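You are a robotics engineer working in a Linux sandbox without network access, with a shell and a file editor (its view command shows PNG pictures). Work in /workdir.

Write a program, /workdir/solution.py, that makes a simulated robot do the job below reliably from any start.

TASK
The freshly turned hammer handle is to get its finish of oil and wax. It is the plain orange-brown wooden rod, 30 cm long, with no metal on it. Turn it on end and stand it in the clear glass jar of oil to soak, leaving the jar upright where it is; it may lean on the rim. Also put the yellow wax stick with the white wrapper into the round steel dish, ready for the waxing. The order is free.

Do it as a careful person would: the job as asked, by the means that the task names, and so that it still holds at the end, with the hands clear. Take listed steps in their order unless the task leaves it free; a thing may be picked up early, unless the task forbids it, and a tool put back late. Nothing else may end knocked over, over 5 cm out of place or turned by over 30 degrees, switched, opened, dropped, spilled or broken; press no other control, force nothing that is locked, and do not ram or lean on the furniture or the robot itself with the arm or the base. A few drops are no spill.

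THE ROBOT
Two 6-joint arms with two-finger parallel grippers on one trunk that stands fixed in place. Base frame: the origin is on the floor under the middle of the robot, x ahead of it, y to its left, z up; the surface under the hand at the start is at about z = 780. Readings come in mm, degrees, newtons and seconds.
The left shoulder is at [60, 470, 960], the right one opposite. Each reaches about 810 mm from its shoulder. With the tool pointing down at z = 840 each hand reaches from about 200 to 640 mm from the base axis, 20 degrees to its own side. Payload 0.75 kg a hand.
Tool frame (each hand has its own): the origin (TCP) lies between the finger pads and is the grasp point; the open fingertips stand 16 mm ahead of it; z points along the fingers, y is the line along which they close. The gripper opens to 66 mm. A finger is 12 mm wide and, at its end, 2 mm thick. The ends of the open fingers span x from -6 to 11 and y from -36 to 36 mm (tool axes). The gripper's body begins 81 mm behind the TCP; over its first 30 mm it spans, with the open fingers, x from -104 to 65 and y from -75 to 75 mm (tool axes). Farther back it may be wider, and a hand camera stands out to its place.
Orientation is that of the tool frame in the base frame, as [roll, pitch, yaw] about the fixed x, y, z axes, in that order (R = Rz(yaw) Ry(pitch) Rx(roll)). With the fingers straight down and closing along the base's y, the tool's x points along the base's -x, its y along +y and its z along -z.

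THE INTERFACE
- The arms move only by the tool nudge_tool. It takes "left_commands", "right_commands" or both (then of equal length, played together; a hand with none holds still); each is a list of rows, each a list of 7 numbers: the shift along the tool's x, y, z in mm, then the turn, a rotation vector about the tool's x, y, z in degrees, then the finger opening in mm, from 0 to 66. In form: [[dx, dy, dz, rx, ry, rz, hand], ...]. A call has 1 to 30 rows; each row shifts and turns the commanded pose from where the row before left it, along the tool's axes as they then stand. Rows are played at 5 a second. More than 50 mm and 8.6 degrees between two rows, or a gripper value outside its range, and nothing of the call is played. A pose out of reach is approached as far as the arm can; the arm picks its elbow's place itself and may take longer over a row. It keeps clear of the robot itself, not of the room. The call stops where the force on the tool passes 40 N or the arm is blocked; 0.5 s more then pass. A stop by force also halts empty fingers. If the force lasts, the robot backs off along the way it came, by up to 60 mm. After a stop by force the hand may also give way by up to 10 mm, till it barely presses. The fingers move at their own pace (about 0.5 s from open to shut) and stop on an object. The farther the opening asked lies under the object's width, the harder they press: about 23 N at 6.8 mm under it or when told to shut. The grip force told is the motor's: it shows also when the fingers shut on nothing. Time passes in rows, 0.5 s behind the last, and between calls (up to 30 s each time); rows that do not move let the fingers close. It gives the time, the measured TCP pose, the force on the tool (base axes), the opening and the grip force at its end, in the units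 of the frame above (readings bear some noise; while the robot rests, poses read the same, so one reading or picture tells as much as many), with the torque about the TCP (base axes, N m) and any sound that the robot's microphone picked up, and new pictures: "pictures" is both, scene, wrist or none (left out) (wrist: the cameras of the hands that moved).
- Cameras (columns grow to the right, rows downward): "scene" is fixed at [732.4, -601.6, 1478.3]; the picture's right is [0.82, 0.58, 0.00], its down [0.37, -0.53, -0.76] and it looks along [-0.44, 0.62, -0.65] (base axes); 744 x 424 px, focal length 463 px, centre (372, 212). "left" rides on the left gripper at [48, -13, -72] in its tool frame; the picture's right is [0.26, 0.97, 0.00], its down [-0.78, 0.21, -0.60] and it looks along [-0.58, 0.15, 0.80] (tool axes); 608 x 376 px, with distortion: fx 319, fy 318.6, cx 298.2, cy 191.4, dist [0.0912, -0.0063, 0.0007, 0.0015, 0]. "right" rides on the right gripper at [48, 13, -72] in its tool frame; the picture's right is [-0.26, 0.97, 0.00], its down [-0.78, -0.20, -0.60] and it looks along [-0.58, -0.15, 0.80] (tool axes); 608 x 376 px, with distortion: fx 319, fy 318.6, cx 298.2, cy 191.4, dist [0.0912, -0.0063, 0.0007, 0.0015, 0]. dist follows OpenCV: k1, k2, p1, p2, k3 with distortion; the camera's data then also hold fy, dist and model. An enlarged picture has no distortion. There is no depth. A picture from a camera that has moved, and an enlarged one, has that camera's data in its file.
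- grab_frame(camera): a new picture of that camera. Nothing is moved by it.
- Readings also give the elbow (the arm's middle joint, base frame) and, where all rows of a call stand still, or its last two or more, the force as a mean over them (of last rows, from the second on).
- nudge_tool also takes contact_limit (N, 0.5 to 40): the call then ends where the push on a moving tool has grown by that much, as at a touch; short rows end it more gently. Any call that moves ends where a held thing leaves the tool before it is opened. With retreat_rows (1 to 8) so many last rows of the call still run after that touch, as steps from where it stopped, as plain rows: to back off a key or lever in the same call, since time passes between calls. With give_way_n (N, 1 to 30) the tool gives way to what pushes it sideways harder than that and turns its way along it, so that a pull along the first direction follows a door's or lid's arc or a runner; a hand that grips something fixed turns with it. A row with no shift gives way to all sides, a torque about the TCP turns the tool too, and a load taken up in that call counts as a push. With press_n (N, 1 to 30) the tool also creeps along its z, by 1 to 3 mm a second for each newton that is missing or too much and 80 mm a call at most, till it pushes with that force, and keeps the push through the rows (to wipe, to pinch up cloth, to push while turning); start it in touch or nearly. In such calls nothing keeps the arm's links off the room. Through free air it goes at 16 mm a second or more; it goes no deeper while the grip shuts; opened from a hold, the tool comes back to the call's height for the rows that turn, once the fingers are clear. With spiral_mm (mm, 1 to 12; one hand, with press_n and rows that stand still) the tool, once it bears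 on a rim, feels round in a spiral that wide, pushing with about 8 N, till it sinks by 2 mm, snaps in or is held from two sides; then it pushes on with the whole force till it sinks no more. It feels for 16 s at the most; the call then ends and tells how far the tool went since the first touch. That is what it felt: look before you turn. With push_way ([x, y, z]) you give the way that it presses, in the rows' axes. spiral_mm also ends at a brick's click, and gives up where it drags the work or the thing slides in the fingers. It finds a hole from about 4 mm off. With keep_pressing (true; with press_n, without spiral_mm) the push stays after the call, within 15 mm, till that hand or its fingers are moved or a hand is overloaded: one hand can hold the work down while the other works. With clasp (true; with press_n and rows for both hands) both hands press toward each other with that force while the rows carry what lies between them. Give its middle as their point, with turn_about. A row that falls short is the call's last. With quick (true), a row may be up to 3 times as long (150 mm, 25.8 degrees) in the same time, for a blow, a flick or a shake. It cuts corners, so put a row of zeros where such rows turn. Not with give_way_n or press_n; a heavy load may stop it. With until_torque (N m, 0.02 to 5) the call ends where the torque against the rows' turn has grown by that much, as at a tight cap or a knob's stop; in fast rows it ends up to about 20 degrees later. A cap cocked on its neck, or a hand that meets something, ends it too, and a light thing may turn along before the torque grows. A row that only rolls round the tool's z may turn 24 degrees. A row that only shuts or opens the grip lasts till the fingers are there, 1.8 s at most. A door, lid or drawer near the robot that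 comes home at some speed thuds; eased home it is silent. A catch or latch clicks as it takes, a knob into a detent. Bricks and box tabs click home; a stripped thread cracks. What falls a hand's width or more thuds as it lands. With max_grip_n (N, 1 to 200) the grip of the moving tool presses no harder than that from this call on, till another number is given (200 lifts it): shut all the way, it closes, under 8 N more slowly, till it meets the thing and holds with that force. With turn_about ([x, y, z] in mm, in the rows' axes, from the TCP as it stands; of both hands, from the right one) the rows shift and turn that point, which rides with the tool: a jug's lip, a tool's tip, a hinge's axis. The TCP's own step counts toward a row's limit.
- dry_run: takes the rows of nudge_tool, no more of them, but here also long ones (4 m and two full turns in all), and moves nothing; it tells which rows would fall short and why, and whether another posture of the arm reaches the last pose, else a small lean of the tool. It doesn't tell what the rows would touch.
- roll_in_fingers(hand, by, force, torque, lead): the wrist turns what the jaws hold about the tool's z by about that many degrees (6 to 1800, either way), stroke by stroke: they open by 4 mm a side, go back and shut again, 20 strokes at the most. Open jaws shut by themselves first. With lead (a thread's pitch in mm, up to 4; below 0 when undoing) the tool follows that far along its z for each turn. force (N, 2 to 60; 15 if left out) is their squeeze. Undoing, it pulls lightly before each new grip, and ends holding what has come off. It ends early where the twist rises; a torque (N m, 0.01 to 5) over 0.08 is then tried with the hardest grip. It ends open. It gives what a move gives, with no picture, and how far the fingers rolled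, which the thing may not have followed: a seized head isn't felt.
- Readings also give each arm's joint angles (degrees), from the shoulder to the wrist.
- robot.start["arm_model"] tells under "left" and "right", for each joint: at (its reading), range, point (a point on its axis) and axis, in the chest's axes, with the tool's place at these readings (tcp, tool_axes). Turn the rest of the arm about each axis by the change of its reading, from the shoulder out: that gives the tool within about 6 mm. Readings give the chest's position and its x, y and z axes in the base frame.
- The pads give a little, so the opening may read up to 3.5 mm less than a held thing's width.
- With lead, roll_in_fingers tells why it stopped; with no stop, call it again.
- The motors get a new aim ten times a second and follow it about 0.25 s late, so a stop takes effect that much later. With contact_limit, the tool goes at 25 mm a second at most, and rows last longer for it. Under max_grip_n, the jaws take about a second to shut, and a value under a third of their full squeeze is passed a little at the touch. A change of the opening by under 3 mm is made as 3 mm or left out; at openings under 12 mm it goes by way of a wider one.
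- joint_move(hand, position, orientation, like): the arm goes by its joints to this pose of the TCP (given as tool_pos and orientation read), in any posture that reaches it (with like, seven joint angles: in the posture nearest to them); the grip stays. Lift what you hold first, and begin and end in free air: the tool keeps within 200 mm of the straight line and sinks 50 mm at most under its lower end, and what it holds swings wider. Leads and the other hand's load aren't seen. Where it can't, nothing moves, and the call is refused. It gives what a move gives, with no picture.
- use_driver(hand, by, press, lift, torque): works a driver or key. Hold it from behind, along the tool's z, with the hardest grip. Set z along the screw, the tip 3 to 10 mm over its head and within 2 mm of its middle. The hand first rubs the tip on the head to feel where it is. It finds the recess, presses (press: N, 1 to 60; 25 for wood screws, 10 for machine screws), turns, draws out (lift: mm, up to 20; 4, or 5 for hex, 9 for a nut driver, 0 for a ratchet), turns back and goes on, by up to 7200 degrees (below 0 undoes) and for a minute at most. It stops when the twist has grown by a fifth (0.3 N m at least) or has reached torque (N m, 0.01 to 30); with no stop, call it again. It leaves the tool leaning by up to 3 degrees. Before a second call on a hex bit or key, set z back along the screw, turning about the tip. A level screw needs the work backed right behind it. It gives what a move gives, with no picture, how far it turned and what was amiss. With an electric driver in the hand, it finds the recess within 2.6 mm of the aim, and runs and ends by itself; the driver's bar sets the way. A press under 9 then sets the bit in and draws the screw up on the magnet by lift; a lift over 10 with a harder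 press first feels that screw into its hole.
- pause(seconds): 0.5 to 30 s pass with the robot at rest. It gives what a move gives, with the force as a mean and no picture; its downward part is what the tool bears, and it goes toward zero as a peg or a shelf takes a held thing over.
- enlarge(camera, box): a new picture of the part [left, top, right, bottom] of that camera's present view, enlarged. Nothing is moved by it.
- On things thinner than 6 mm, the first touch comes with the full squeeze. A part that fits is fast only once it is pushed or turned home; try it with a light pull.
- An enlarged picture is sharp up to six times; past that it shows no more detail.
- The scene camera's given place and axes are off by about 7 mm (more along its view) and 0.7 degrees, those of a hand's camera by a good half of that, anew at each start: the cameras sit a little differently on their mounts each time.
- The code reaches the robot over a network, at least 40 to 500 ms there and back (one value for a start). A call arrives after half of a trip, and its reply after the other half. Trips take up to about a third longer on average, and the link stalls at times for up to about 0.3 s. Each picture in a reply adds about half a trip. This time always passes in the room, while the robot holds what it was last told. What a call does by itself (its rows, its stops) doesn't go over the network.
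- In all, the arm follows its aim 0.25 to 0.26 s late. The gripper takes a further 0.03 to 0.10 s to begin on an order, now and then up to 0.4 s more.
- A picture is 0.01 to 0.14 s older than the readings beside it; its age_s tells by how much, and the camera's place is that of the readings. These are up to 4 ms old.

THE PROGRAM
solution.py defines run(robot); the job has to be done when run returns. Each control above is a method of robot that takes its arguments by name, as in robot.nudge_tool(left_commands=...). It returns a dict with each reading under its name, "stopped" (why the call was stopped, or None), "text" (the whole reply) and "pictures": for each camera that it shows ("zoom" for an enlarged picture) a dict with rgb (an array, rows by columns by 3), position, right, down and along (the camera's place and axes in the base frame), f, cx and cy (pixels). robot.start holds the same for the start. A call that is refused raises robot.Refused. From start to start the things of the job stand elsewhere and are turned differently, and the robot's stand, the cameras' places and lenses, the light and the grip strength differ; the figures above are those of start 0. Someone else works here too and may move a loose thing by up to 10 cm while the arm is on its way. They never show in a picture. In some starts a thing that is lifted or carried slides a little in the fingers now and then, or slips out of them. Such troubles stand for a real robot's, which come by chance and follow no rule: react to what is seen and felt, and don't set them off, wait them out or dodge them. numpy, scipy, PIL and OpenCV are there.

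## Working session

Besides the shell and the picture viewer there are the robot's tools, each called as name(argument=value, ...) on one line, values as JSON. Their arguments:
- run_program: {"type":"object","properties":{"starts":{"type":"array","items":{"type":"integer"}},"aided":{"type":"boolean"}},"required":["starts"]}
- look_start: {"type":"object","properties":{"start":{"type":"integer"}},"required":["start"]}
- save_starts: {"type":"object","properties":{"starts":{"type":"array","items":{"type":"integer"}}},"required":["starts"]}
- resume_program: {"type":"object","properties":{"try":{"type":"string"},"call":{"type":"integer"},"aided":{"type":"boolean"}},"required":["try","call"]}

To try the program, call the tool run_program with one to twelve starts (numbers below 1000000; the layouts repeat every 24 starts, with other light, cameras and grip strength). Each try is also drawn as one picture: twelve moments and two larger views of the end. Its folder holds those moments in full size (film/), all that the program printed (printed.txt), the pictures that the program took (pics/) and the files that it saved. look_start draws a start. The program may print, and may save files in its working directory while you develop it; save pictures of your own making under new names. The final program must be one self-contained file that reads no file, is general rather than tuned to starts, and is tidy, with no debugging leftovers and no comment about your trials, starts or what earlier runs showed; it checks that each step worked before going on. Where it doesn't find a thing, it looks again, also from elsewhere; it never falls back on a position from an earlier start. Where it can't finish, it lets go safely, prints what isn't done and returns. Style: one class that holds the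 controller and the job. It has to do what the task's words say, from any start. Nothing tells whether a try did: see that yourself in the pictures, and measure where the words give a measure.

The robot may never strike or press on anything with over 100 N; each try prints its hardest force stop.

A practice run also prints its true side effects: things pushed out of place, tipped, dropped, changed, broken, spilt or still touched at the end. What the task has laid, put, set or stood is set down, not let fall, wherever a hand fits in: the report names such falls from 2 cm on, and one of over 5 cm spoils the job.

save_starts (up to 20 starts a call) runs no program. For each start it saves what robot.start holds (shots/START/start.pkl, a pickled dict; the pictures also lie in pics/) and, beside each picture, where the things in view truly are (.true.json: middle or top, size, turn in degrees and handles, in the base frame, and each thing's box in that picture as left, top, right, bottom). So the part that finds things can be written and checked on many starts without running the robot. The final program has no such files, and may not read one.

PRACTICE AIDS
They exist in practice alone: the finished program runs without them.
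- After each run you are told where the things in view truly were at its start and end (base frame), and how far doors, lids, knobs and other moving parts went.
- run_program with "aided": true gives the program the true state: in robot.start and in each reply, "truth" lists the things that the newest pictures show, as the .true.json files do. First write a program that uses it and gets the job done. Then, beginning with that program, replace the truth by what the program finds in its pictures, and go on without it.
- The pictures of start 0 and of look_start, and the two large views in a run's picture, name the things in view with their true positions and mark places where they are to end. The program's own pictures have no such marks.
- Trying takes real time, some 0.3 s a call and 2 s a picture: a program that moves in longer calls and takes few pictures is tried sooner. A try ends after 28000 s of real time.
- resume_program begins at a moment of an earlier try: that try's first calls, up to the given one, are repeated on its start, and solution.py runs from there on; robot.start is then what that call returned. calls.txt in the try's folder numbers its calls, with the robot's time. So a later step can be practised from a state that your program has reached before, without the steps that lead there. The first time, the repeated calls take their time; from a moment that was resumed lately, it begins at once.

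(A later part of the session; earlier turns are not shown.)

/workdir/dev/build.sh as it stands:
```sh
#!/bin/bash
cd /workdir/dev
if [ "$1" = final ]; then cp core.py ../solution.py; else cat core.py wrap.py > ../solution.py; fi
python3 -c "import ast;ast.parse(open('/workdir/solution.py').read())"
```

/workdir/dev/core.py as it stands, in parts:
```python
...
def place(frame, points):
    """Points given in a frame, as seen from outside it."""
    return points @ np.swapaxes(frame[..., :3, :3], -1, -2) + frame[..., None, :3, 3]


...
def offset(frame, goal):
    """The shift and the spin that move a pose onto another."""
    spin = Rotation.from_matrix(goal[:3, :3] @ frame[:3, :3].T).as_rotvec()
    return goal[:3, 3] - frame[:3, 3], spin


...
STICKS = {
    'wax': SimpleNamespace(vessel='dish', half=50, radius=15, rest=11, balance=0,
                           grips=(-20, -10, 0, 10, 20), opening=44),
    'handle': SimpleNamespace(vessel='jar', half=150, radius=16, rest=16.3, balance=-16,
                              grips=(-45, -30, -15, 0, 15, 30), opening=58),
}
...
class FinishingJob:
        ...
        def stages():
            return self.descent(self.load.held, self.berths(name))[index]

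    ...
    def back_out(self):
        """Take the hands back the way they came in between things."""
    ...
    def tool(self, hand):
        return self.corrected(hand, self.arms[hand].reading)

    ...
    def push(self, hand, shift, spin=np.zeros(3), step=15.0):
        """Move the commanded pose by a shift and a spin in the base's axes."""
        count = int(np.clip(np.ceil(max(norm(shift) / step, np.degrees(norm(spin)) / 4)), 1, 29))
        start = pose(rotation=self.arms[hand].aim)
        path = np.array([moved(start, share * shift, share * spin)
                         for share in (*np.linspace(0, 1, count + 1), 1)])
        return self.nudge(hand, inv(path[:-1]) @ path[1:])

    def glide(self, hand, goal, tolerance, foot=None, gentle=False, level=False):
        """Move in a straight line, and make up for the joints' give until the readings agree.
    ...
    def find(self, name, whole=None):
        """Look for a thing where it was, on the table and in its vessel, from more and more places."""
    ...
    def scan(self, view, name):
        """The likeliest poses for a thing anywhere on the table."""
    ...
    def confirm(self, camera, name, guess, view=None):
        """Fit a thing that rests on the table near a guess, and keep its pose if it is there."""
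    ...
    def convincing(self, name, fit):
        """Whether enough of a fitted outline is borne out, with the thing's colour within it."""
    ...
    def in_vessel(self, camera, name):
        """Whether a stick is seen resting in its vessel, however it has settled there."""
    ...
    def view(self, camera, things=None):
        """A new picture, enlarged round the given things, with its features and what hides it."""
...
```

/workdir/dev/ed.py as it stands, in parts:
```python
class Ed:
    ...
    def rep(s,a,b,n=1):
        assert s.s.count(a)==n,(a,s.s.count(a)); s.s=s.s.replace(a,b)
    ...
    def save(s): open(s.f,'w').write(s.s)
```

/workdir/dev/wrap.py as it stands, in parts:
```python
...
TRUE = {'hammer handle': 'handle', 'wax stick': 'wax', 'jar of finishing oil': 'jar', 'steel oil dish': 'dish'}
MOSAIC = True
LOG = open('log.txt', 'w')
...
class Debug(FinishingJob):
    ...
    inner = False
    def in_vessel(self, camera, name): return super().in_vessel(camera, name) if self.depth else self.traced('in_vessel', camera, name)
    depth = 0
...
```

```bash
cd /workdir/runs; for s in 37 47; do echo == $s; grep -n -B8 -A8 "stopped" 011_start$s/log.txt | cut -c1-230; done
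```

```text
== 37
25-[10] #21 look(['wax'], ['right'], 16.5, True) -> True: r:w 0.79/0.68 r:d 0.00/0.00 r:j 0.69/0.31 r:h 0.00/0.00
26-      bias l [ 4.  -5.  10.6] [1.7 3.1 1. ] r [ 4.   4.8 -6.1] [ 1.8  1.3 -6.4]
27-   #22 push r [  4.5   4.3 -35.4] [ 1.3 -1.5 -0.1] got [  3.9   4.  -30.6] [ 1.6 -1.8 -0.3] F [8.1 5.2 5.3] gap 43.9 z 806.4
28-   #23 push r [ 0.6  0.3 -4.8] [-0.  0.  0.] got [-0.9 -0.9 -7.8] [-0.3  0.4  0. ] F [-15.7  -8.5   4.4] gap 43.9 z 798.6
29-   #24 push r [1.5 1.2 3. ] [ 0. -0.  0.] got [2.3 2.  1.3] [ 0.1 -0.2  0.1] F [-30.  -17.8   1.4] gap 43.9 z 799.9
30-   #25 fingers r 0 -> 24.1 32.4
31-   #26 push r [-1.2 -1.9 56.6] [-0.  0.  0.] got [-7.5 -4.1 26.5] [-1.2  2.4  0.3] F [-4.1 -2.2 -8.6] gap 24.1 z 826.5
32-   #27 push r [ 6.3  2.2 30.1] [ 0. -0. -0.] got [12.1  5.3 59.2] [ 1.3 -2.4 -0. ] F [-24.8 -13.2  -2.3] gap 24.1 z 885.7
33:   #28 stopped: stopped in row 3 (right hand): the force on the tool passed its limit at 40 N (the reading
34-   #28 push r [ -5.8  -3.1 -29.1] [-0.  0. -0.] got [ -7.9  -5.3 -54. ] [-1.3  2.1 -0.4] F [7.5 3.5 1.6] gap 24.1 z 831.7
35-   #29 push r [ 2.1  2.2 24.9] [ 0. -0.  0.] got [ 1.5  0.9 27.2] [ 0.2 -0.4  0.1] F [-22.2 -12.4  -3.1] gap 24.1 z 858.9
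36-PUT
37-[11] #32 refresh() -> False: s:d 0.90/0.92 s:j 0.96/0.67 s:h 0.97/0.96 s:h 0.63/0.96
38-   #32 fingers l 66.0 -> 66.0 0.0
39-   #33 swing l [ 43.  -14.8 130.1   1.3  34.6  -4.5] -> [-0.   0.1 -0.4 -0.2  0.9  0.2] at [320.1 223.3 975.3] gap 66.0 t 46.1
40-   #34 swing r [ 33.9  44.1  52.5 -14.4  85.5  -5.2] -> [-0.2  3.2 -0.5  0.6 -0.2 -0.3] at [ 541.2 -203.6  872.2] gap 24.1 t 48.0
41-   #35 swing r [ 50.   48.1  55.6  48.4  30.3 -52.7] -> [-0.1  0.7  0.6 -1.1  0.7  0.5] at [458.7 120.4 917.7] gap 24.1 t 50.5
== 47
23-   #19 push r [ 29.5 -14.7 -41.3] [ 1.5  4.3 -2.4] got [ 28.9 -15.9 -44.5] [ 1.3  4.5 -2.5] F [-23.7 -20.2  -0.8] gap 43.9 z 833.4
24-[10] #20 look(['wax'], ['right'], 16.5, True) -> True: r:w 0.88/0.62 r:d 0.00/0.00 r:j 0.19/0.12 r:h 0.00/0.00
25-      bias l [ 15.9 -30.3  -0.4] [ 0.  -0.2  0.3] r [10.4 -6.3 -0.4] [ 0.7 -6.4 -3.5]
26-   #21 push r [  5.7   1.4 -35.2] [-1.9 -1.   0.2] got [  5.6  -1.2 -35.1] [-2.  -0.7  0.2] F [-18.1 -16.3   3.6] gap 43.9 z 801.7
27-   #22 push r [ 0.1  2.6 -0.1] [ 0. -0.  0.] got [1.4 3.5 0.3] [ 0.  -0.3  0.1] F [-23.3 -22.9   2. ] gap 43.9 z 802.0
28-   #23 fingers r 0 -> 24.1 31.1
29-   #24 push r [-1.  -1.2 54.6] [ 0. -0. -0.] got [-5.1 -5.  24.4] [-2.   2.  -0.3] F [-2.7 -2.4 -9.3] gap 24.1 z 826.4
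30-   #25 push r [ 4.1  3.8 30.2] [ 0. -0.  0.] got [ 7.3  6.9 48.3] [ 1.3 -1.2  0. ] F [-16.9 -17.1  -6. ] gap 24.1 z 874.7
31:   #26 stopped: stopped in row 3 (right hand): the force on the tool passed its limit at 40 N (the reading
32-   #26 push r [ -3.2  -3.1 -18.1] [ 0. -0.  0.] got [ -6.2  -5.  -32.4] [-1.2  1.3  0.2] F [-14.4 -13.3  -2.4] gap 24.1 z 842.3
33-   #27 push r [ 3.   1.9 14.3] [ 0. -0. -0.] got [ 3.2  2.4 20.2] [ 0.3 -0.5 -0.1] F [-26.8 -24.6  -2.5] gap 24.1 z 862.5
34-PUT
35-[11] #30 refresh() -> False: s:j 0.80/1.00 s:h 0.91/1.00 s:h 0.55/1.00
36-   #30 fingers l 66.0 -> 65.9 0.0
37-   #31 swing l [ 22.3 -17.2 121.9  17.1  71.2 -78.4] -> [-0.3  0.  -0.2 -0.2  0.3 -0.1] at [309.5 285.6 997.2] gap 65.9 t 30.6
38-   #32 swing r [ 65.   45.4  53.6 -22.4  60.7  65.2] -> [-0.1  3.5 -0.6  0.5  0.6  0.1] at [392.7  56.3 870.7] gap 23.8 t 32.3
39-   #33 swing r [ 74.3  45.1  58.1 -36.5  35.9  54.9] -> [-0.1  3.5 -0.2  0.7  0.5  0. ] at [322.3 158.1 890.9] gap 23.8 t 33.5
```

```bash
cd /workdir/runs; for s in 21 23; do echo == $s; awk '/^PUT/{c++} c==1' 011_start$s/log.txt | head -48 | cut -c1-230; done
```

```text
== 21
PUT
[11] #26 refresh() -> False: s:d 0.89/1.00 s:j 0.86/1.00
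   #26 fingers l 66.0 -> 66.0 0.0
   #27 swing l [ 36.9 -32.7 133.7   3.3  61.9 -24.3] -> [-0.3  1.1 -0.1 -0.1  0.3  0.1] at [236.7 305.7 998.2] gap 66.0 t 28.0
   #28 swing r [ 52.1  58.7  35.   28.2  55.1 -44.6] -> [-0.1  3.8 -1.1 -0.9  1.1  0.5] at [414.7 109.4 852.9] gap 24.2 t 29.8
   #29 swing r [ 62.   49.8  56.1  62.3  24.2 -77.2] -> [-0.   3.4 -0.3 -0.8  0.2  0.6] at [326.4 190.6 897.6] gap 24.2 t 31.3
[12] #32 look(['wax', 'dish'], ['scene', 'left', 'right'], 60, False) -> True: s:w 0.51/0.65 s:d 0.80/0.82 l:w 0.92/0.68 l:d 0.86/1.00 r:w 0.87/0.42 r:d 0.25/0.52
      bias l [-9.9 -3.1  3.3] [-1.1 -5.1 -0.2] r [ 5.4 -7.4  8.7] [-1.9 -2.1  6.3]
      held [11.1 -1.  11.7] axis [ 95.   -0.6 -31.2] rel [ 14.5   6.  111.5] dir [ -5.  -70.5 -70.7] TRUE [ 13.   6. 111.] 45 -92.0
   #33 push r [-14.4  -4.4  -0.4] [-1.  -0.8  3.2] got [-13.4  -5.4   0.6] [-0.8 -0.7  2.9] F [12.5 21.3 -8.4] gap 24.2 z 907.4
[13] #36 look(['wax', 'dish'], ['scene', 'left', 'right'], 60, False) -> True: s:w 0.68/0.64 s:d 0.79/0.88 l:w 0.81/0.71 l:d 0.89/1.00 r:w 0.88/0.42 r:d 0.18/0.46
      bias l [-12.7  -5.4   2.1] [-1.5 -5.4 -1.7] r [ 4.7 -6.6 10.1] [-2.7 -1.2  4.7]
      held [10.8 -1.1 12.2] axis [ 95.2  -0.9 -30.7] rel [  0.3   1.7 112.6] dir [  2.8 -72.3 -69. ] TRUE [  0.   1. 112.] 44 -89.0
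   #37 push r [ -0.3  -0.4 -40. ] [ 0.4  0.5 -1.8] got [-0.2  1.4 -7.7] [ 2.5 -0.7 -1. ] F [ 2.2 -0.8  3.8] gap 24.2 z 901.1
   #38 push r [ -1.7  -4.  -31.5] [-0.  0. -0.] got [ -2.7  -3.5 -29.6] [ 0.2 -0.   0. ] F [2.4 1.3 2.5] gap 24.2 z 871.5
[14] #41 look(['wax', 'dish'], ['scene', 'left', 'right'], 24, False) -> True: s:w 0.70/0.65 s:d 0.76/0.77 l:w 0.68/0.69 l:d 0.74/0.85 r:w 0.92/0.43 r:d 0.42/0.57
      bias l [-9.2 -5.5  6. ] [-0.7 -4.3 -1.8] r [ 7.6 -4.8 11.7] [-0.4 -1.3  4.9]
      held [11.  -1.1 11.7] axis [ 95.1  -0.7 -31. ] rel [ 0.9  1.2 77.3] dir [  0.8 -69.1 -72.2] TRUE [-1.  1. 76.] 47 -89.0
SET DOWN
   #42 push r [ -0.  -0. -20.] [0. 0. 0.] got [ -0.8  -1.4 -24.2] [-0.4  0.1 -0.1] F [-2.2 -5.9  6.1] gap 24.0 z 848.9
   #43 push r [-0. -0. -7.] [0. 0. 0.] got [ 0.2  0.3 -3.4] [ 0.3  0.  -0.1] F [-3.5 -8.1  7.6] gap 24.0 z 845.5
   #44 push r [-0. -0. -7.] [0. 0. 0.] got [ 0.5  0.5 -0.8] [ 0.5  0.1 -0.2] F [ -6.1 -13.5  10.4] gap 24.0 z 844.7
   #45 push r [ 0.   0.  13.8] [0. 0. 0.] got [-0.5 -0.6 -0.2] [-0.6  0.5 -0.1] F [2.4 2.5 0.8] gap 24.0 z 844.5
   #46 fingers r 44 -> 44.0 0.1
   #47 push r [ -2.8 -80.6  39.9] [0. 0. 0.] got [ -3.7 -79.9  24.2] [-1.4  0.4  0. ] F [ 7.7 15.4 -8.4] gap 44.0 z 867.4
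   #48 push r [ 0.9 -0.7 15.7] [ 0. -0. -0.] got [-0.4 -0.5 17. ] [0.4 0.1 0.2] F [ 6.9 13.1 -9.3] gap 44.0 z 884.4
   #49 swing l [ 22.6 -23.9 107.2   0.4 101.   -4.1] -> [ 0.4 -0.3  0.9 -0.  -0.5 -0.3] at [ 247.4  379.6 1096.5] gap 66.0 t 53.8
   #50 swing r [ 27.9 -28.  111.3  -0.4  98.   -2.1] -> [-0.1  1.1 -0.1  0.3 -0.3 -0.4] at [ 252.4 -377.4 1096.1] gap 44.0 t 56.6
[15] #52 in_vessel('scene', 'wax') -> True: s:w 0.63/1.00 s:w 0.64/1.00 s:w 0.81/1.00
[16] #54 find('jar', None) -> None: s:j 0.86/1.00
      at [606.7  13.8 780. ] [100.   0.   0.] False
[17] #55 find('handle', None) -> None: s:h 0.98/1.00 s:h 0.53/1.00
      at [ 382.7 -171.9  796.3] [ -1.5 100.    0. ] False
GRASP handle right at -15 tilt -10 lean 0 x1.0 flip 0 0.6s
   #56 fingers r 58 -> 58.0 0.1
   #57 swing r [ 47.4  22.   87.1  -6.   70.8 134. ] -> [-0.2  0.3  0.6  0.3  0.3 -0.5] at [ 385.2 -159.1  925. ] gap 58.0 t 63.0
[18] #60 refresh() -> False: s:d 0.83/1.00 s:j 0.85/1.00 s:h 0.98/1.00 s:h 0.49/1.00
   #61 push r [ -2.7  -2.1 -48.9] [-4.4  3.7 -0.2] got [ -2.8  -1.9 -48.5] [-4.2  3.3 -0.3] F [-10.6 -11.8  -0.1] gap 58.0 z 876.5
[19] #62 look(['handle'], ['right'], 37.5, True) -> True: r:h 0.98/0.54 r:d 0.00/0.00 r:j 0.00/0.00
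      bias l [-9.2 -5.5  6. ] [-0.7 -4.3 -1.8] r [-14.2  -2.8  -1.6] [2.1 0.9 4. ]
   #63 push r [ 22.7 -26.9 -27. ] [-2.2 -2.4 -0.4] got [ 24.1 -22.9 -23.1] [-1.7 -2.4 -0.7] F [2.2 3.4 5.4] gap 58.0 z 840.1
   #64 push r [-1.4 -4.   0. ] [-0.  0.  0.] got [-2.  -4.7 -4.6] [-0.4  0.5  0. ] F [4.7 6.4 2.1] gap 58.0 z 835.5
[20] #65 look(['handle'], ['right'], 16.5, True) -> True: r:h 1.00/0.64 r:d 0.00/0.00 r:j 0.00/0.00
      bias l [-9.2 -5.5  6. ] [-0.7 -4.3 -1.8] r [-13.5  -3.3  -0.1] [2.1 1.2 4.2]
   #66 push r [ -0.1   0.1 -35.8] [-0. -0.  0.] got [  0.9  -0.8 -31.7] [ 0.4 -0.5  0.2] F [2.5 1.5 4.8] gap 58.0 z 805.3
   #67 push r [-1.   0.9 -4.1] [-0.  0.  0.] got [-0.4  0.6 -4.9] [-0.1 -0.  -0.1] F [1.7 1.6 4.9] gap 58.0 z 800.4
   #68 fingers r 0 -> 24.2 22.9
   #69 push r [-0.7  0.4 56. ] [-0.  0.  0.] got [-6.3 -5.2 35.7] [-1.9  1.6  0.3] F [-0.1 -1.5 -8.5] gap 24.2 z 835.9
== 23
PUT
[11] #29 refresh() -> False: s:d 0.84/1.00 s:j 0.79/1.00 s:h 0.92/0.81 s:h 0.63/0.82
   #29 fingers l 66.0 -> 66.0 0.0
   #30 swing l [ 84.7 -57.6 162.6 -30.3  48.1  51.7] -> [ 0.2  0.6 -0.2 -0.1  0.7  0.5] at [149.8 322.  938. ] gap 66.0 t 28.4
   #31 swing r [ 63.8  44.9  57.1  33.7  36.2 137.7] -> [-0.1  3.5 -0.2 -0.   0.6 -0.5] at [296.4 194.2 893.4] gap 24.6 t 30.4
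[12] #34 look(['wax', 'dish'], ['scene', 'left', 'right'], 60, False) -> True: s:w 0.43/0.35 s:d 0.84/0.78 l:w 0.91/0.71 l:d 0.89/1.00 r:w 0.57/0.61 r:d 0.48/0.34
      bias l [-9.3  7.5  2.9] [ 0.5 -0.2  0.6] r [-5.9 16.5 -4.9] [-2.  -2.  -4.2]
      held [-9.9  0.7 10.5] axis [-99.   -2.  -13.7] rel [ 1.   0.4 98.9] dir [ -2.4 -80.7 -59. ] TRUE [-2.  3. 99.] 35 -91.0
   #35 push r [-1.9  8.4  8. ] [-2.2 -3.7 -0.9] got [-1.2  8.  17.1] [-1.2 -3.9 -1.3] F [-3.6 -7.5 -5. ] gap 24.6 z 910.0
   #36 push r [-0.7 -0.4 -8.5] [-0.  0.  0.] got [-0.3  0.4 -3. ] [ 0.4 -0.2 -0.2] F [ 9.2 19.9  1. ] gap 24.6 z 907.0
[13] #39 look(['wax', 'dish'], ['scene', 'left', 'right'], 60, False) -> True: s:w 0.63/0.45 s:d 0.74/0.80 l:w 0.90/0.76 l:d 0.95/1.00 r:w 0.61/0.52 r:d 0.43/0.28
      bias l [-10.9   6.5   2.7] [ 0.2 -0.2  0.1] r [-8.1 19.3 -3.2] [-2.1 -2.  -5.1]
      held [-9.7  0.7 10.3] axis [-99.   -2.2 -13.7] rel [ -1.2  10.5 115.6] dir [  1.2 -81.5 -57.9] TRUE [ -3.  12. 114.] 34 -89.0
   #40 push r [  1.3  -1.8 -48.5] [-1.4  0.5 -0.5] got [  0.9  -0.3 -30.9] [ 0.1 -0.2 -0.3] F [-3.3 -7.1  4.4] gap 24.6 z 877.8
   #41 push r [ -0.4  -2.8 -16.7] [-0.  0. -0.] got [ -1.8  -2.5 -15. ] [-0.2  0.2  0.2] F [2.3 5.5 5.8] gap 24.6 z 862.8
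[14] #44 look(['wax', 'dish'], ['scene', 'left', 'right'], 24, False) -> True: s:w 0.77/0.42 s:d 0.78/0.78 l:w 0.91/0.68 l:d 0.90/0.88 r:w 0.61/0.61 r:d 0.40/0.40
      bias l [-8.5 10.3  3.1] [ 1.1 -0.3  1.2] r [-8.9 18.8  1.4] [-1.8  0.4 -4.1]
      held [-12.9  -0.4  13.9] axis [-98.4  -0.6 -17.6] rel [-4.1  9.5 69.6] dir [  0.9 -81.5 -57.9] TRUE [-4.  9. 68.] 34 -89.0
SET DOWN
   #45 push r [ -0.   -0.  -18.6] [0. 0. 0.] got [  0.3   0.1 -18.5] [0. 0. 0.] F [2.1 4.3 5.3] gap 24.4 z 848.9
   #46 push r [-0. -0. -7.] [0. 0. 0.] got [-0.6 -0.9 -7.5] [0. 0. 0.] F [0.5 1.7 4.8] gap 24.4 z 841.4
   #47 push r [-0. -0. -7.] [0. 0. 0.] got [ 0.8  1.  -2.9] [ 0.3 -0.1 -0.1] F [-4.2 -6.6  6.7] gap 24.4 z 838.5
   #48 push r [-0. -0. -7.] [0. 0. 0.] got [ 0.5  1.4 -2.6] [ 0.6 -0.1 -0.4] F [-1.2 -3.9  9.4] gap 24.2 z 835.9
   #49 push r [-0. -0. -7.] [0. 0. 0.] got [ 0.4  1.3 -0.4] [ 0.5  0.  -0. ] F [ -9.9 -19.6  14.1] gap 24.2 z 835.5
   #50 push r [ 0.  0. 16.] [0. 0. 0.] got [-0.4 -1.7 -0.5] [-0.8  0.3 -0.2] F [1.9 3.2 1.3] gap 24.2 z 835.0
   #51 fingers r 44 -> 44.2 0.0
   #52 push r [ -7.9 -64.1  62.7] [0. 0. 0.] got [-10.6 -64.   41.4] [-1.8  0.8  0.1] F [ 9.8 19.4 -6.9] gap 44.2 z 873.2
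   #53 push r [ 2.7 -0.1 21.3] [ 0. -0. -0.] got [ 3.  -2.3 14.8] [-0.6  0.2  0. ] F [ -2.1  -1.6 -10.2] gap 44.2 z 888.0
   #54 swing l [ 27.7 -25.2 107.6  -1.1  97.9   3.8] -> [ 0.2 -0.1  0.9 -0.  -0.2 -0.1] at [ 248.3  380.5 1095.8] gap 66.0 t 56.0
   #55 swing r [ 21.3 -27.8 109.2  -1.8  98.1   0.2] -> [ 0.2  1.1 -0.   0.3 -0.4  0.2] at [ 253.7 -377.1 1095.9] gap 44.2 t 58.4
[15] #57 in_vessel('scene', 'wax') -> True: s:w 0.55/1.00 s:w 0.61/1.00 s:w 0.88/1.00
[16] #59 find('jar', None) -> None: s:j 0.81/1.00
      at [599.   34.8 780. ] [100.   0.   0.] False
[17] #60 find('handle', None) -> None: s:h 0.93/1.00 s:h 0.63/1.00
      at [ 392.9 -199.   796.3] [ -2.3 100.    0. ] False
GRASP handle right at -15 tilt -10 lean 0 x1.0 flip 0 1.1s
   #61 fingers r 58 -> 58.3 0.1
   #62 swing r [ 40.7  19.6  89.2  -7.2  72.3 136.3] -> [-0.   0.2  0.7  0.2  0.3 -0.1] at [ 394.3 -187.1  924.2] gap 58.3 t 64.3
[18] #65 refresh() -> False: s:d 0.75/1.00 s:j 0.81/1.00 s:h 0.95/0.83 s:h 0.77/0.81
   #66 push r [ -1.7  -1.7 -48.2] [-3.8  4.3  0.1] got [ -0.2  -1.2 -47.4] [-3.6  4.1  0.2] F [-12.4 -10.8   1.1] gap 58.3 z 876.8
[19] #67 look(['handle'], ['right'], 37.5, True) -> True: r:h 0.97/0.62 r:d 0.00/0.00 r:j 0.00/0.00
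      bias l [-8.5 10.3  3.1] [ 1.1 -0.3  1.2] r [ 0.3 25.1  0.9] [-3.  -0.9 -3.3]
   #68 push r [-10.2 -31.7 -40.3] [1.2 1.6 0.5] got [-10.4 -29.4 -42.5] [0.7 1.6 0.4] F [8.4 7.3 1.1] gap 58.3 z 833.8
[20] #69 look(['handle'], ['right'], 16.5, True) -> True: r:h 0.97/0.66 r:d 0.00/0.00 r:j 0.00/0.00
      bias l [-8.5 10.3  3.1] [ 1.1 -0.3  1.2] r [ 0.7 23.6  0.4] [-3.1 -0.5 -3.7]
   #70 push r [ -0.2  -1.7 -32.3] [ 0.  0. -0.] got [  1.6  -1.5 -27. ] [ 1.1 -0.3  0. ] F [2.6 2.9 6.1] gap 58.3 z 806.3
   #71 push r [-1.8 -0.2 -5.3] [-0.  0. -0.] got [-1.6 -1.3 -4.7] [ 0.1 -0.   0.1] F [2.5 2.4 5.8] gap 58.3 z 801.6
   #72 fingers r 0 -> 24.0 25.9
```

```bash
cd /workdir/dev; cp core.py core_v2.py; cat ed.py; cat > e4.py <<'EOF'
from ed import Ed
e = Ed()
e.rep("""        arm.way_out = self.things[name] @ stages[-1]
        self.glide(hand, arm.way_out, 10)
        arm.way_out = None
""", """        arm.way_out = self.things[name] @ stages[-1]
        self.back_out()
""")
e.rep("""            if arm.way_out is not None:
                goal, arm.way_out = arm.way_out, None
                self.glide(hand, goal, 15)
""", """            if arm.way_out is not None:
                self.withdraw(hand, arm.way_out)
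                arm.way_out = None
""")
e.rep("""    def sink(self, hand, height):""", """    def withdraw(self, hand, goal):
        \"\"\"Move in a straight line into free air, where going a little too far does no harm.\"\"\"
        way = offset(self.tool(hand), goal)[0]
        for _ in range(4):
            shift, spin = offset(self.tool(hand), goal)
            if shift @ way <= 15 * norm(way):
                return
            self.push(hand, shift, spin)

    def sink(self, hand, height):""")
e.rep("""                self.find(name)
            shift, spin = offset(before, self.things[name])
""", """                self.find(name)
            if name not in self.things:
                return True
            shift, spin = offset(before, self.things[name])
""")
e.rep("""            if name in self.things and self.confirm(camera, name, self.things[name]):
                return
            guesses = self.scan(whole or self.view(camera), name)
            if any(self.confirm(camera, name, guess) for guess in guesses):
                return
            if name in STICKS and self.in_vessel(camera, name):
                return
            whole = None
""", """            score = name in self.things and self.confirm(camera, name, self.things[name])
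            for guess in () if score else self.scan(whole or self.view(camera), name):
                score = score or self.confirm(camera, name, guess)
            if (name in STICKS and self.in_vessel(camera, name, score)) or score:
                return
            whole = None
""")
e.rep("""        \"\"\"Fit a thing that rests on the table near a guess, and keep its pose if it is there.\"\"\"""",
"""        \"\"\"Fit a thing on the table near a guess; if it is there, keep its pose and give its score.\"\"\"""")
e.rep("""        if not self.convincing(name, fit):
            return False
""", """        if not self.convincing(name, fit):
            return 0
""")
e.rep("""        self.doubt[name] = 1.5 if scene else 25
        return True
""", """        self.doubt[name] = 1.5 if scene else 25
        return fit.score
""")
e.rep("""    def in_vessel(self, camera, name):
        \"\"\"Whether a stick is seen resting in its vessel, however it has settled there.\"\"\"""",
"""    def in_vessel(self, camera, name, rival=0):
        \"\"\"Whether a stick is seen resting in its vessel, with a better score than a rival place.\"\"\"""")
e.rep("if fit.score < 0.5 or fit.seen < 0.4:", "if fit.score < max(0.5, rival) or fit.seen < 0.4:")
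e.save()
EOF
python3 e4.py; sed -i "s/def in_vessel(self, camera, name): return super().in_vessel(camera, name) if self.depth else self.traced('in_vessel', camera, name)/def in_vessel(self, camera, name, rival=0): return super().in_vessel(camera, name, rival) if self.depth else self.traced('in_vessel', camera, name, rival)/; s/^MOSAIC = True/MOSAIC = False/" wrap.py; ./build.sh; grep -n "def in_vessel" ../solution.py
```

```text
class Ed:
    def __init__(s,f='core.py'): s.f=f; s.s=open(f).read()
    def rep(s,a,b,n=1):
        assert s.s.count(a)==n,(a,s.s.count(a)); s.s=s.s.replace(a,b)
    def between(s,a,b,new):
        assert s.s.count(a)==1,(a,s.s.count(a)); i=s.s.index(a); j=s.s.index(b,i+1); s.s=s.s[:i]+new+s.s[j:]
    def save(s): open(s.f,'w').write(s.s)
967:    def in_vessel(self, camera, name, rival=0):
1342:    def in_vessel(self, camera, name, rival=0): return super().in_vessel(camera, name, rival) if self.depth else self.traced('in_vessel', camera, name, rival)
```

run_program(starts=[80,81,82,83,84,85,86,87,88,89,90,91])

```text
start 80: the program ran to its end; ended at 224 s after 153 calls; force stops 0; side effects: none; picture: runs/012_start80/film.png
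truly, at the start (base frame, mm): hammer handle middle [393.0, -220.0, 796.0], turned 0.0 degrees; jar of finishing oil middle [574.0, 76.0, 835.0], turned 132.0 degrees; wax stick middle [581.0, -108.0, 791.0], turned -27.0 degrees; steel oil dish middle [301.0, 169.0, 803.0], turned -1.0 degrees; centre punch middle [517.0, -278.0, 786.0], turned -86.0 degrees; caliper leg middle [596.0, -261.0, 784.0], turned to 0.0 degrees (shut 0.0, open 45.0)
truly, at the end (base frame, mm): hammer handle middle [571.0, 75.0, 934.0], turned 77.0 degrees; jar of finishing oil middle [574.0, 76.0, 835.0], turned 132.0 degrees; wax stick middle [290.0, 190.0, 820.0], turned 91.0 degrees; steel oil dish middle [295.0, 171.0, 803.0], turned -5.0 degrees; centre punch middle [517.0, -278.0, 786.0], turned -86.0 degrees; coarse sanding block middle [530.0, -490.0, 795.0], turned -94.0 degrees
truly, parts that move: caliper leg turns from 0 (shut) to 45 (open) degrees: 0 at the start, 0 to 0 on the way, 0 at the end; banjo lock lever turns from 0 (shut) to 50 (open) degrees: -0 at the start, -0 to -0 on the way, -0 at the end; left bench drawer slides from 0 (shut) to 340 (open) mm: 0 at the start, 0 to 0 on the way, 0 at the end; tool rest lock lever turns from 0 (shut) to 90 (open) degrees: 0 at the start, 0 to 0 on the way, 0 at the end
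Setback: the way into the dish has changed
Setback: the right hand stays 19 mm short of its goal
Done: the wax is in the dish.
Done: the handle is in the jar.

start 81: the program ran to its end; ended at 179 s after 149 calls; force stops 0; side effects: none; picture: runs/012_start81/film.png
truly, at the start (base frame, mm): hammer handle middle [443.0, -170.0, 796.0], turned 0.0 degrees; jar of finishing oil middle [627.0, 145.0, 835.0], turned -152.0 degrees; wax stick middle [582.0, -45.0, 791.0], turned 177.0 degrees; steel oil dish middle [330.0, 55.0, 803.0], turned -12.0 degrees; centre punch middle [567.0, -228.0, 786.0], turned -86.0 degrees
truly, at the end (base frame, mm): hammer handle middle [631.0, 149.0, 934.0], turned -20.0 degrees; jar of finishing oil middle [627.0, 145.0, 835.0], turned -152.0 degrees; wax stick middle [330.0, 60.0, 816.0], turned 89.0 degrees; steel oil dish middle [330.0, 55.0, 803.0], turned -12.0 degrees
truly, parts that move: caliper leg turns from 0 (shut) to 45 (open) degrees: 0 at the start, 0 to 0 on the way, 0 at the end; left bench drawer slides from 0 (shut) to 340 (open) mm: 0 at the start, 0 to 0 on the way, 0 at the end; tool rest lock lever turns from 0 (shut) to 90 (open) degrees: 0 at the start, 0 to 0 on the way, 0 at the end
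Done: the wax is in the dish.
Done: the handle is in the jar.

start 82: the program ran to its end; ended at 179 s after 141 calls; force stops 0; side effects: none; picture: runs/012_start82/film.png
truly, at the start (base frame, mm): hammer handle middle [393.0, -170.0, 796.0], turned 0.0 degrees; jar of finishing oil middle [492.0, 182.0, 835.0], turned -155.0 degrees; wax stick middle [578.0, -69.0, 791.0], turned 66.0 degrees; steel oil dish middle [354.0, 194.0, 803.0], turned -128.0 degrees; centre punch middle [517.0, -228.0, 786.0], turned -86.0 degrees
truly, at the end (base frame, mm): hammer handle middle [496.0, 180.0, 934.0], turned 44.0 degrees; jar of finishing oil middle [492.0, 182.0, 835.0], turned -155.0 degrees; wax stick middle [339.0, 186.0, 816.0], turned 96.0 degrees; steel oil dish middle [342.0, 180.0, 803.0], turned -119.0 degrees; coarse sanding block middle [530.0, -440.0, 795.0], turned -94.0 degrees; centre punch middle [517.0, -228.0, 786.0], turned -86.0 degrees
truly, parts that move: caliper leg turns from 0 (shut) to 45 (open) degrees: 0 at the start, 0 to 0 on the way, 0 at the end; banjo lock lever turns from 0 (shut) to 50 (open) degrees: -0 at the start, -0 to -0 on the way, -0 at the end; left bench drawer slides from 0 (shut) to 340 (open) mm: 0 at the start, 0 to 0 on the way, 0 at the end
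Done: the wax is in the dish.
Done: the handle is in the jar.

start 83: the program ran to its end; ended at 181 s after 112 calls; force stops 0; side effects: none; picture: runs/012_start83/film.png
truly, at the start (base frame, mm): hammer handle middle [393.0, -170.0, 796.0], turned 0.0 degrees; jar of finishing oil middle [585.0, 51.0, 835.0], turned 84.0 degrees; wax stick middle [484.0, -107.0, 791.0], turned 5.0 degrees; steel oil dish middle [425.0, 112.0, 803.0], turned 55.0 degrees; centre punch middle [517.0, -228.0, 786.0], turned -86.0 degrees
truly, at the end (base frame, mm): hammer handle middle [584.0, 47.0, 934.0], turned 46.0 degrees; jar of finishing oil middle [585.0, 51.0, 835.0], turned 84.0 degrees; wax stick middle [427.0, 114.0, 816.0], turned 44.0 degrees; steel oil dish middle [423.0, 111.0, 803.0], turned 55.0 degrees; coarse sanding block middle [530.0, -440.0, 795.0], turned -94.0 degrees; centre punch middle [517.0, -228.0, 786.0], turned -86.0 degrees
truly, parts that move: caliper leg turns from 0 (shut) to 45 (open) degrees: 0 at the start, 0 to 0 on the way, 0 at the end; banjo lock lever turns from 0 (shut) to 50 (open) degrees: -0 at the start, -0 to -0 on the way, -0 at the end
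Done: the wax is in the dish.
Done: the handle is in the jar.

start 84: the program ran to its end; ended at 196 s after 145 calls; force stops 0; side effects: none; picture: runs/012_start84/film.png
truly, at the start (base frame, mm): hammer handle middle [393.0, -170.0, 796.0], turned 0.0 degrees; jar of finishing oil middle [513.0, 13.0, 835.0], turned 100.0 degrees; wax stick middle [640.0, -104.0, 791.0], turned 7.0 degrees; steel oil dish middle [382.0, 209.0, 803.0], turned -28.0 degrees; centre punch middle [517.0, -228.0, 786.0], turned -86.0 degrees
truly, at the end (base frame, mm): hammer handle middle [479.0, 15.0, 927.0], turned 33.0 degrees; jar of finishing oil middle [513.0, 13.0, 835.0], turned 100.0 degrees; wax stick middle [376.0, 208.0, 816.0], turned 17.0 degrees; steel oil dish middle [382.0, 209.0, 803.0], turned -28.0 degrees; coarse sanding block middle [530.0, -440.0, 795.0], turned -94.0 degrees; centre punch middle [517.0, -228.0, 786.0], turned -86.0 degrees
truly, parts that move: caliper leg turns from 0 (shut) to 45 (open) degrees: 0 at the start, 0 to 0 on the way, 0 at the end
Done: the wax is in the dish.
Done: the handle is in the jar.

start 85: the program ran to its end; ended at 143 s after 107 calls; force stops 0; side effects: none; picture: runs/012_start85/film.png
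truly, at the start (base frame, mm): hammer handle middle [393.0, -270.0, 796.0], turned 0.0 degrees; jar of finishing oil middle [630.0, -21.0, 835.0], turned 161.0 degrees; wax stick middle [606.0, -133.0, 791.0], turned 48.0 degrees; steel oil dish middle [452.0, 104.0, 803.0], turned 118.0 degrees; centre punch middle [517.0, -328.0, 786.0], turned -86.0 degrees; caliper leg middle [596.0, -312.0, 784.0], turned to 0.0 degrees (shut 0.0, open 45.0); outside calipers middle [645.0, -336.0, 781.0], turned -90.0 degrees; coarse sanding block middle [530.0, -540.0, 795.0], turned -94.0 degrees; fine sanding block middle [620.0, -540.0, 795.0], turned -78.0 degrees
truly, at the end (base frame, mm): hammer handle middle [624.0, -22.0, 934.0], turned 35.0 degrees; jar of finishing oil middle [630.0, -22.0, 835.0], turned 160.0 degrees; wax stick middle [440.0, 100.0, 816.0], turned 81.0 degrees; steel oil dish middle [442.0, 93.0, 803.0], turned 124.0 degrees; centre punch middle [517.0, -328.0, 786.0], turned -86.0 degrees; coarse sanding block middle [530.0, -540.0, 795.0], turned -94.0 degrees
truly, parts that move: caliper leg turns from 0 (shut) to 45 (open) degrees: 0 at the start, 0 to 0 on the way, 0 at the end; tool rest lock lever turns from 0 (shut) to 90 (open) degrees: 0 at the start, 0 to 0 on the way, 0 at the end; tool rest turns from -25 (shut) to 25 (open) degrees: 0 at the start, 0 to 0 on the way, 0 at the end; tool rest post slides from -24 (shut) to 25 (open) mm: -0 at the start, -0 to -0 on the way, -0 at the end; banjo lock lever turns from 0 (shut) to 50 (open) degrees: -0 at the start, -0 to -0 on the way, -0 at the end
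Done: the wax is in the dish.
Done: the handle is in the jar.

start 86: the program ran to its end; ended at 143 s after 111 calls; force stops 0; side effects: none; picture: runs/012_start86/film.png
truly, at the start (base frame, mm): hammer handle middle [393.0, -170.0, 796.0], turned 0.0 degrees; jar of finishing oil middle [537.0, 80.0, 835.0], turned -165.0 degrees; wax stick middle [491.0, -49.0, 791.0], turned -39.0 degrees; steel oil dish middle [479.0, 226.0, 803.0], turned 65.0 degrees; centre punch middle [517.0, -228.0, 786.0], turned -86.0 degrees; caliper leg middle [596.0, -212.0, 784.0], turned to 0.0 degrees (shut 0.0, open 45.0)
truly, at the end (base frame, mm): hammer handle middle [535.0, 78.0, 934.0], turned 45.0 degrees; jar of finishing oil middle [537.0, 80.0, 835.0], turned -165.0 degrees; wax stick middle [472.0, 225.0, 816.0], turned -14.0 degrees; steel oil dish middle [478.0, 227.0, 803.0], turned 65.0 degrees; coarse sanding block middle [530.0, -440.0, 795.0], turned -94.0 degrees; centre punch middle [517.0, -228.0, 786.0], turned -86.0 degrees
truly, parts that move: caliper leg turns from 0 (shut) to 45 (open) degrees: 0 at the start, 0 to 0 on the way, 0 at the end
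Done: the wax is in the dish.
Done: the handle is in the jar.

start 87: the program ran to its end; ended at 117 s after 104 calls; force stops 0; side effects: none; picture: runs/012_start87/film.png
truly, at the start (base frame, mm): hammer handle middle [393.0, -120.0, 796.0], turned 0.0 degrees; jar of finishing oil middle [536.0, 225.0, 835.0], turned 14.0 degrees; wax stick middle [484.0, 3.0, 791.0], turned -75.0 degrees; steel oil dish middle [306.0, 159.0, 803.0], turned -14.0 degrees; centre punch middle [517.0, -178.0, 786.0], turned -86.0 degrees
truly, at the end (base frame, mm): hammer handle middle [562.0, 207.0, 927.0], turned 23.0 degrees; jar of finishing oil middle [536.0, 225.0, 835.0], turned 14.0 degrees; wax stick middle [307.0, 172.0, 818.0], turned -91.0 degrees; steel oil dish middle [306.0, 159.0, 803.0], turned -14.0 degrees; coarse sanding block middle [530.0, -390.0, 795.0], turned -94.0 degrees; centre punch middle [517.0, -178.0, 786.0], turned -86.0 degrees; slipstone middle [550.0, -530.0, 786.0], turned -10.0 degrees
truly, parts that move: caliper leg turns from 0 (shut) to 45 (open) degrees: 0 at the start, 0 to 0 on the way, 0 at the end
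Done: the wax is in the dish.
Done: the handle is in the jar.

start 88: the program ran to its end; ended at 134 s after 106 calls; force stops 0; side effects: none; picture: runs/012_start88/film.png
truly, at the start (base frame, mm): hammer handle middle [393.0, -220.0, 796.0], turned 0.0 degrees; jar of finishing oil middle [517.0, 138.0, 835.0], turned -140.0 degrees; wax stick middle [537.0, -172.0, 791.0], turned 5.0 degrees; steel oil dish middle [360.0, 65.0, 803.0], turned 108.0 degrees; centre punch middle [517.0, -278.0, 786.0], turned -86.0 degrees
truly, at the end (base frame, mm): hammer handle middle [516.0, 135.0, 934.0], turned 75.0 degrees; jar of finishing oil middle [517.0, 138.0, 835.0], turned -140.0 degrees; wax stick middle [359.0, 77.0, 818.0], turned -88.0 degrees; steel oil dish middle [360.0, 65.0, 803.0], turned 108.0 degrees; centre punch middle [517.0, -278.0, 786.0], turned -86.0 degrees; coarse sanding block middle [530.0, -490.0, 795.0], turned -94.0 degrees
truly, parts that move: caliper leg turns from 0 (shut) to 45 (open) degrees: 0 at the start, 0 to 0 on the way, 0 at the end; banjo lock lever turns from 0 (shut) to 50 (open) degrees: -0 at the start, -0 to -0 on the way, -0 at the end; left bench drawer slides from 0 (shut) to 340 (open) mm: 0 at the start, 0 to 0 on the way, 0 at the end
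Done: the wax is in the dish.
Done: the handle is in the jar.

start 89: the program ran to its end; ended at 991 s after 723 calls; force stops 0; side effects: hammer handle on the floor; picture: runs/012_start89/film.png
truly, at the start (base frame, mm): hammer handle middle [393.0, -170.0, 796.0], turned 0.0 degrees; jar of finishing oil middle [622.0, 52.0, 835.0], turned 178.0 degrees; wax stick middle [519.0, -89.0, 791.0], turned 167.0 degrees; steel oil dish middle [412.0, 168.0, 803.0], turned 94.0 degrees; centre punch middle [517.0, -228.0, 786.0], turned -86.0 degrees; caliper leg middle [596.0, -211.0, 784.0], turned to 0.0 degrees (shut 0.0, open 45.0)
truly, at the end (base frame, mm): hammer handle middle [828.0, 329.0, 16.0], turned -176.0 degrees; jar of finishing oil middle [623.0, 52.0, 835.0], turned 178.0 degrees; wax stick middle [417.0, 166.0, 816.0], turned -150.0 degrees; steel oil dish middle [411.0, 164.0, 803.0], turned 91.0 degrees; coarse sanding block middle [530.0, -440.0, 795.0], turned -94.0 degrees; centre punch middle [517.0, -228.0, 786.0], turned -86.0 degrees
truly, parts that move: caliper leg turns from 0 (shut) to 45 (open) degrees: 0 at the start, 0 to 0 on the way, 0 at the end; banjo lock lever turns from 0 (shut) to 50 (open) degrees: -0 at the start, -0 to -0 on the way, -0 at the end; tool rest lock lever turns from 0 (shut) to 90 (open) degrees: 0 at the start, 0 to 0 on the way, 0 at the end; tool rest turns from -25 (shut) to 25 (open) degrees: 0 at the start, 0 to 0 on the way, 0 at the end; tool rest post slides from -24 (shut) to 25 (open) mm: -0 at the start, -0 to -0 on the way, -0 at the end
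Setback: the way into the dish has changed
Setback: the way into the jar has changed
Setback: the way into the jar has changed
Setback: the way into the jar has changed
Setback: the way into the jar has changed
Setback: the handle slipped out of the fingers
Setback: the handle is nowhere to be seen
Setback: the handle is nowhere to be seen
Setback: the handle is nowhere to be seen
Setback: the handle is nowhere to be seen
Setback: the handle is nowhere to be seen
Setback: the handle is nowhere to be seen
Done: the wax is in the dish.
Not done: the handle is not seen in the jar.

start 90: the program ran to its end; ended at 628 s after 488 calls; force stops 0; side effects: none; picture: runs/012_start90/film.png
truly, at the start (base frame, mm): hammer handle middle [393.0, -120.0, 796.0], turned 0.0 degrees; jar of finishing oil middle [584.0, 78.0, 835.0], turned 26.0 degrees; wax stick middle [506.0, -69.0, 791.0], turned 29.0 degrees; steel oil dish middle [457.0, 219.0, 803.0], turned 103.0 degrees; centre punch middle [517.0, -178.0, 786.0], turned -86.0 degrees
truly, at the end (base frame, mm): hammer handle middle [393.0, -120.0, 796.0], turned 0.0 degrees; jar of finishing oil middle [584.0, 78.0, 835.0], turned 26.0 degrees; wax stick middle [504.0, -79.0, 791.0], turned 58.0 degrees; steel oil dish middle [457.0, 219.0, 803.0], turned 103.0 degrees; coarse sanding block middle [530.0, -390.0, 795.0], turned -94.0 degrees; left bench drawer middle [438.0, -28.0, 651.0], slid to 0.0 (shut 0.0, open 340.0)
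truly, parts that move: left bench drawer slides from 0 (shut) to 340 (open) mm: 0 at the start, 0 to 0 on the way, 0 at the end; caliper leg turns from 0 (shut) to 45 (open) degrees: 0 at the start, 0 to 0 on the way, 0 at the end
Setback: the right hand cannot bring the wax any further
Setback: the right hand cannot bring the wax any further
Setback: the right hand cannot bring the wax any further
Setback: the right hand cannot bring the wax any further
Setback: the right hand cannot bring the wax any further
Setback: the right hand cannot bring the wax any further
Setback: the right hand cannot bring the wax any further
Setback: the right hand cannot bring the wax any further
Setback: the right hand cannot bring the wax any further
Setback: the right hand cannot bring the wax any further
Setback: the right hand cannot bring the wax any further
Setback: the right hand cannot bring the wax any further
Setback: the right hand cannot bring the wax any further
Setback: the right hand cannot bring the wax any further
Setback: the right hand cannot bring the wax any further
Setback: the right hand cannot bring the wax any further
Setback: the right hand cannot bring the wax any further
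Setback: the right hand cannot bring the wax any further
Setback: the right hand cannot bring the wax any further
Setback: the right hand cannot bring the wax any further
Setback: the right hand cannot bring the wax any further
Setback: the right hand cannot bring the wax any further
Setback: the right hand cannot bring the wax any further
Setback: the right hand cannot bring the wax any further
Setback: the right hand cannot bring the wax any further
Setback: the right hand cannot bring the wax any further
Not done: the wax is not seen in the dish.
Not done: the handle is not seen in the jar.

start 91: the program ran to its end; ended at 175 s after 118 calls; force stops 0; side effects: none; picture: runs/012_start91/film.png
truly, at the start (base frame, mm): hammer handle middle [393.0, -120.0, 796.0], turned 0.0 degrees; jar of finishing oil middle [524.0, 106.0, 835.0], turned -173.0 degrees; wax stick middle [528.0, 23.0, 791.0], turned -13.0 degrees; steel oil dish middle [338.0, 211.0, 803.0], turned -70.0 degrees; centre punch middle [517.0, -178.0, 786.0], turned -86.0 degrees
truly, at the end (base frame, mm): hammer handle middle [524.0, 102.0, 934.0], turned 75.0 degrees; jar of finishing oil middle [524.0, 106.0, 835.0], turned -173.0 degrees; wax stick middle [332.0, 209.0, 816.0], turned 10.0 degrees; steel oil dish middle [338.0, 211.0, 803.0], turned -70.0 degrees; coarse sanding block middle [530.0, -390.0, 795.0], turned -94.0 degrees
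truly, parts that move: caliper leg turns from 0 (shut) to 45 (open) degrees: 0 at the start, 0 to 0 on the way, 0 at the end
Done: the wax is in the dish.
Done: the handle is in the jar.
```

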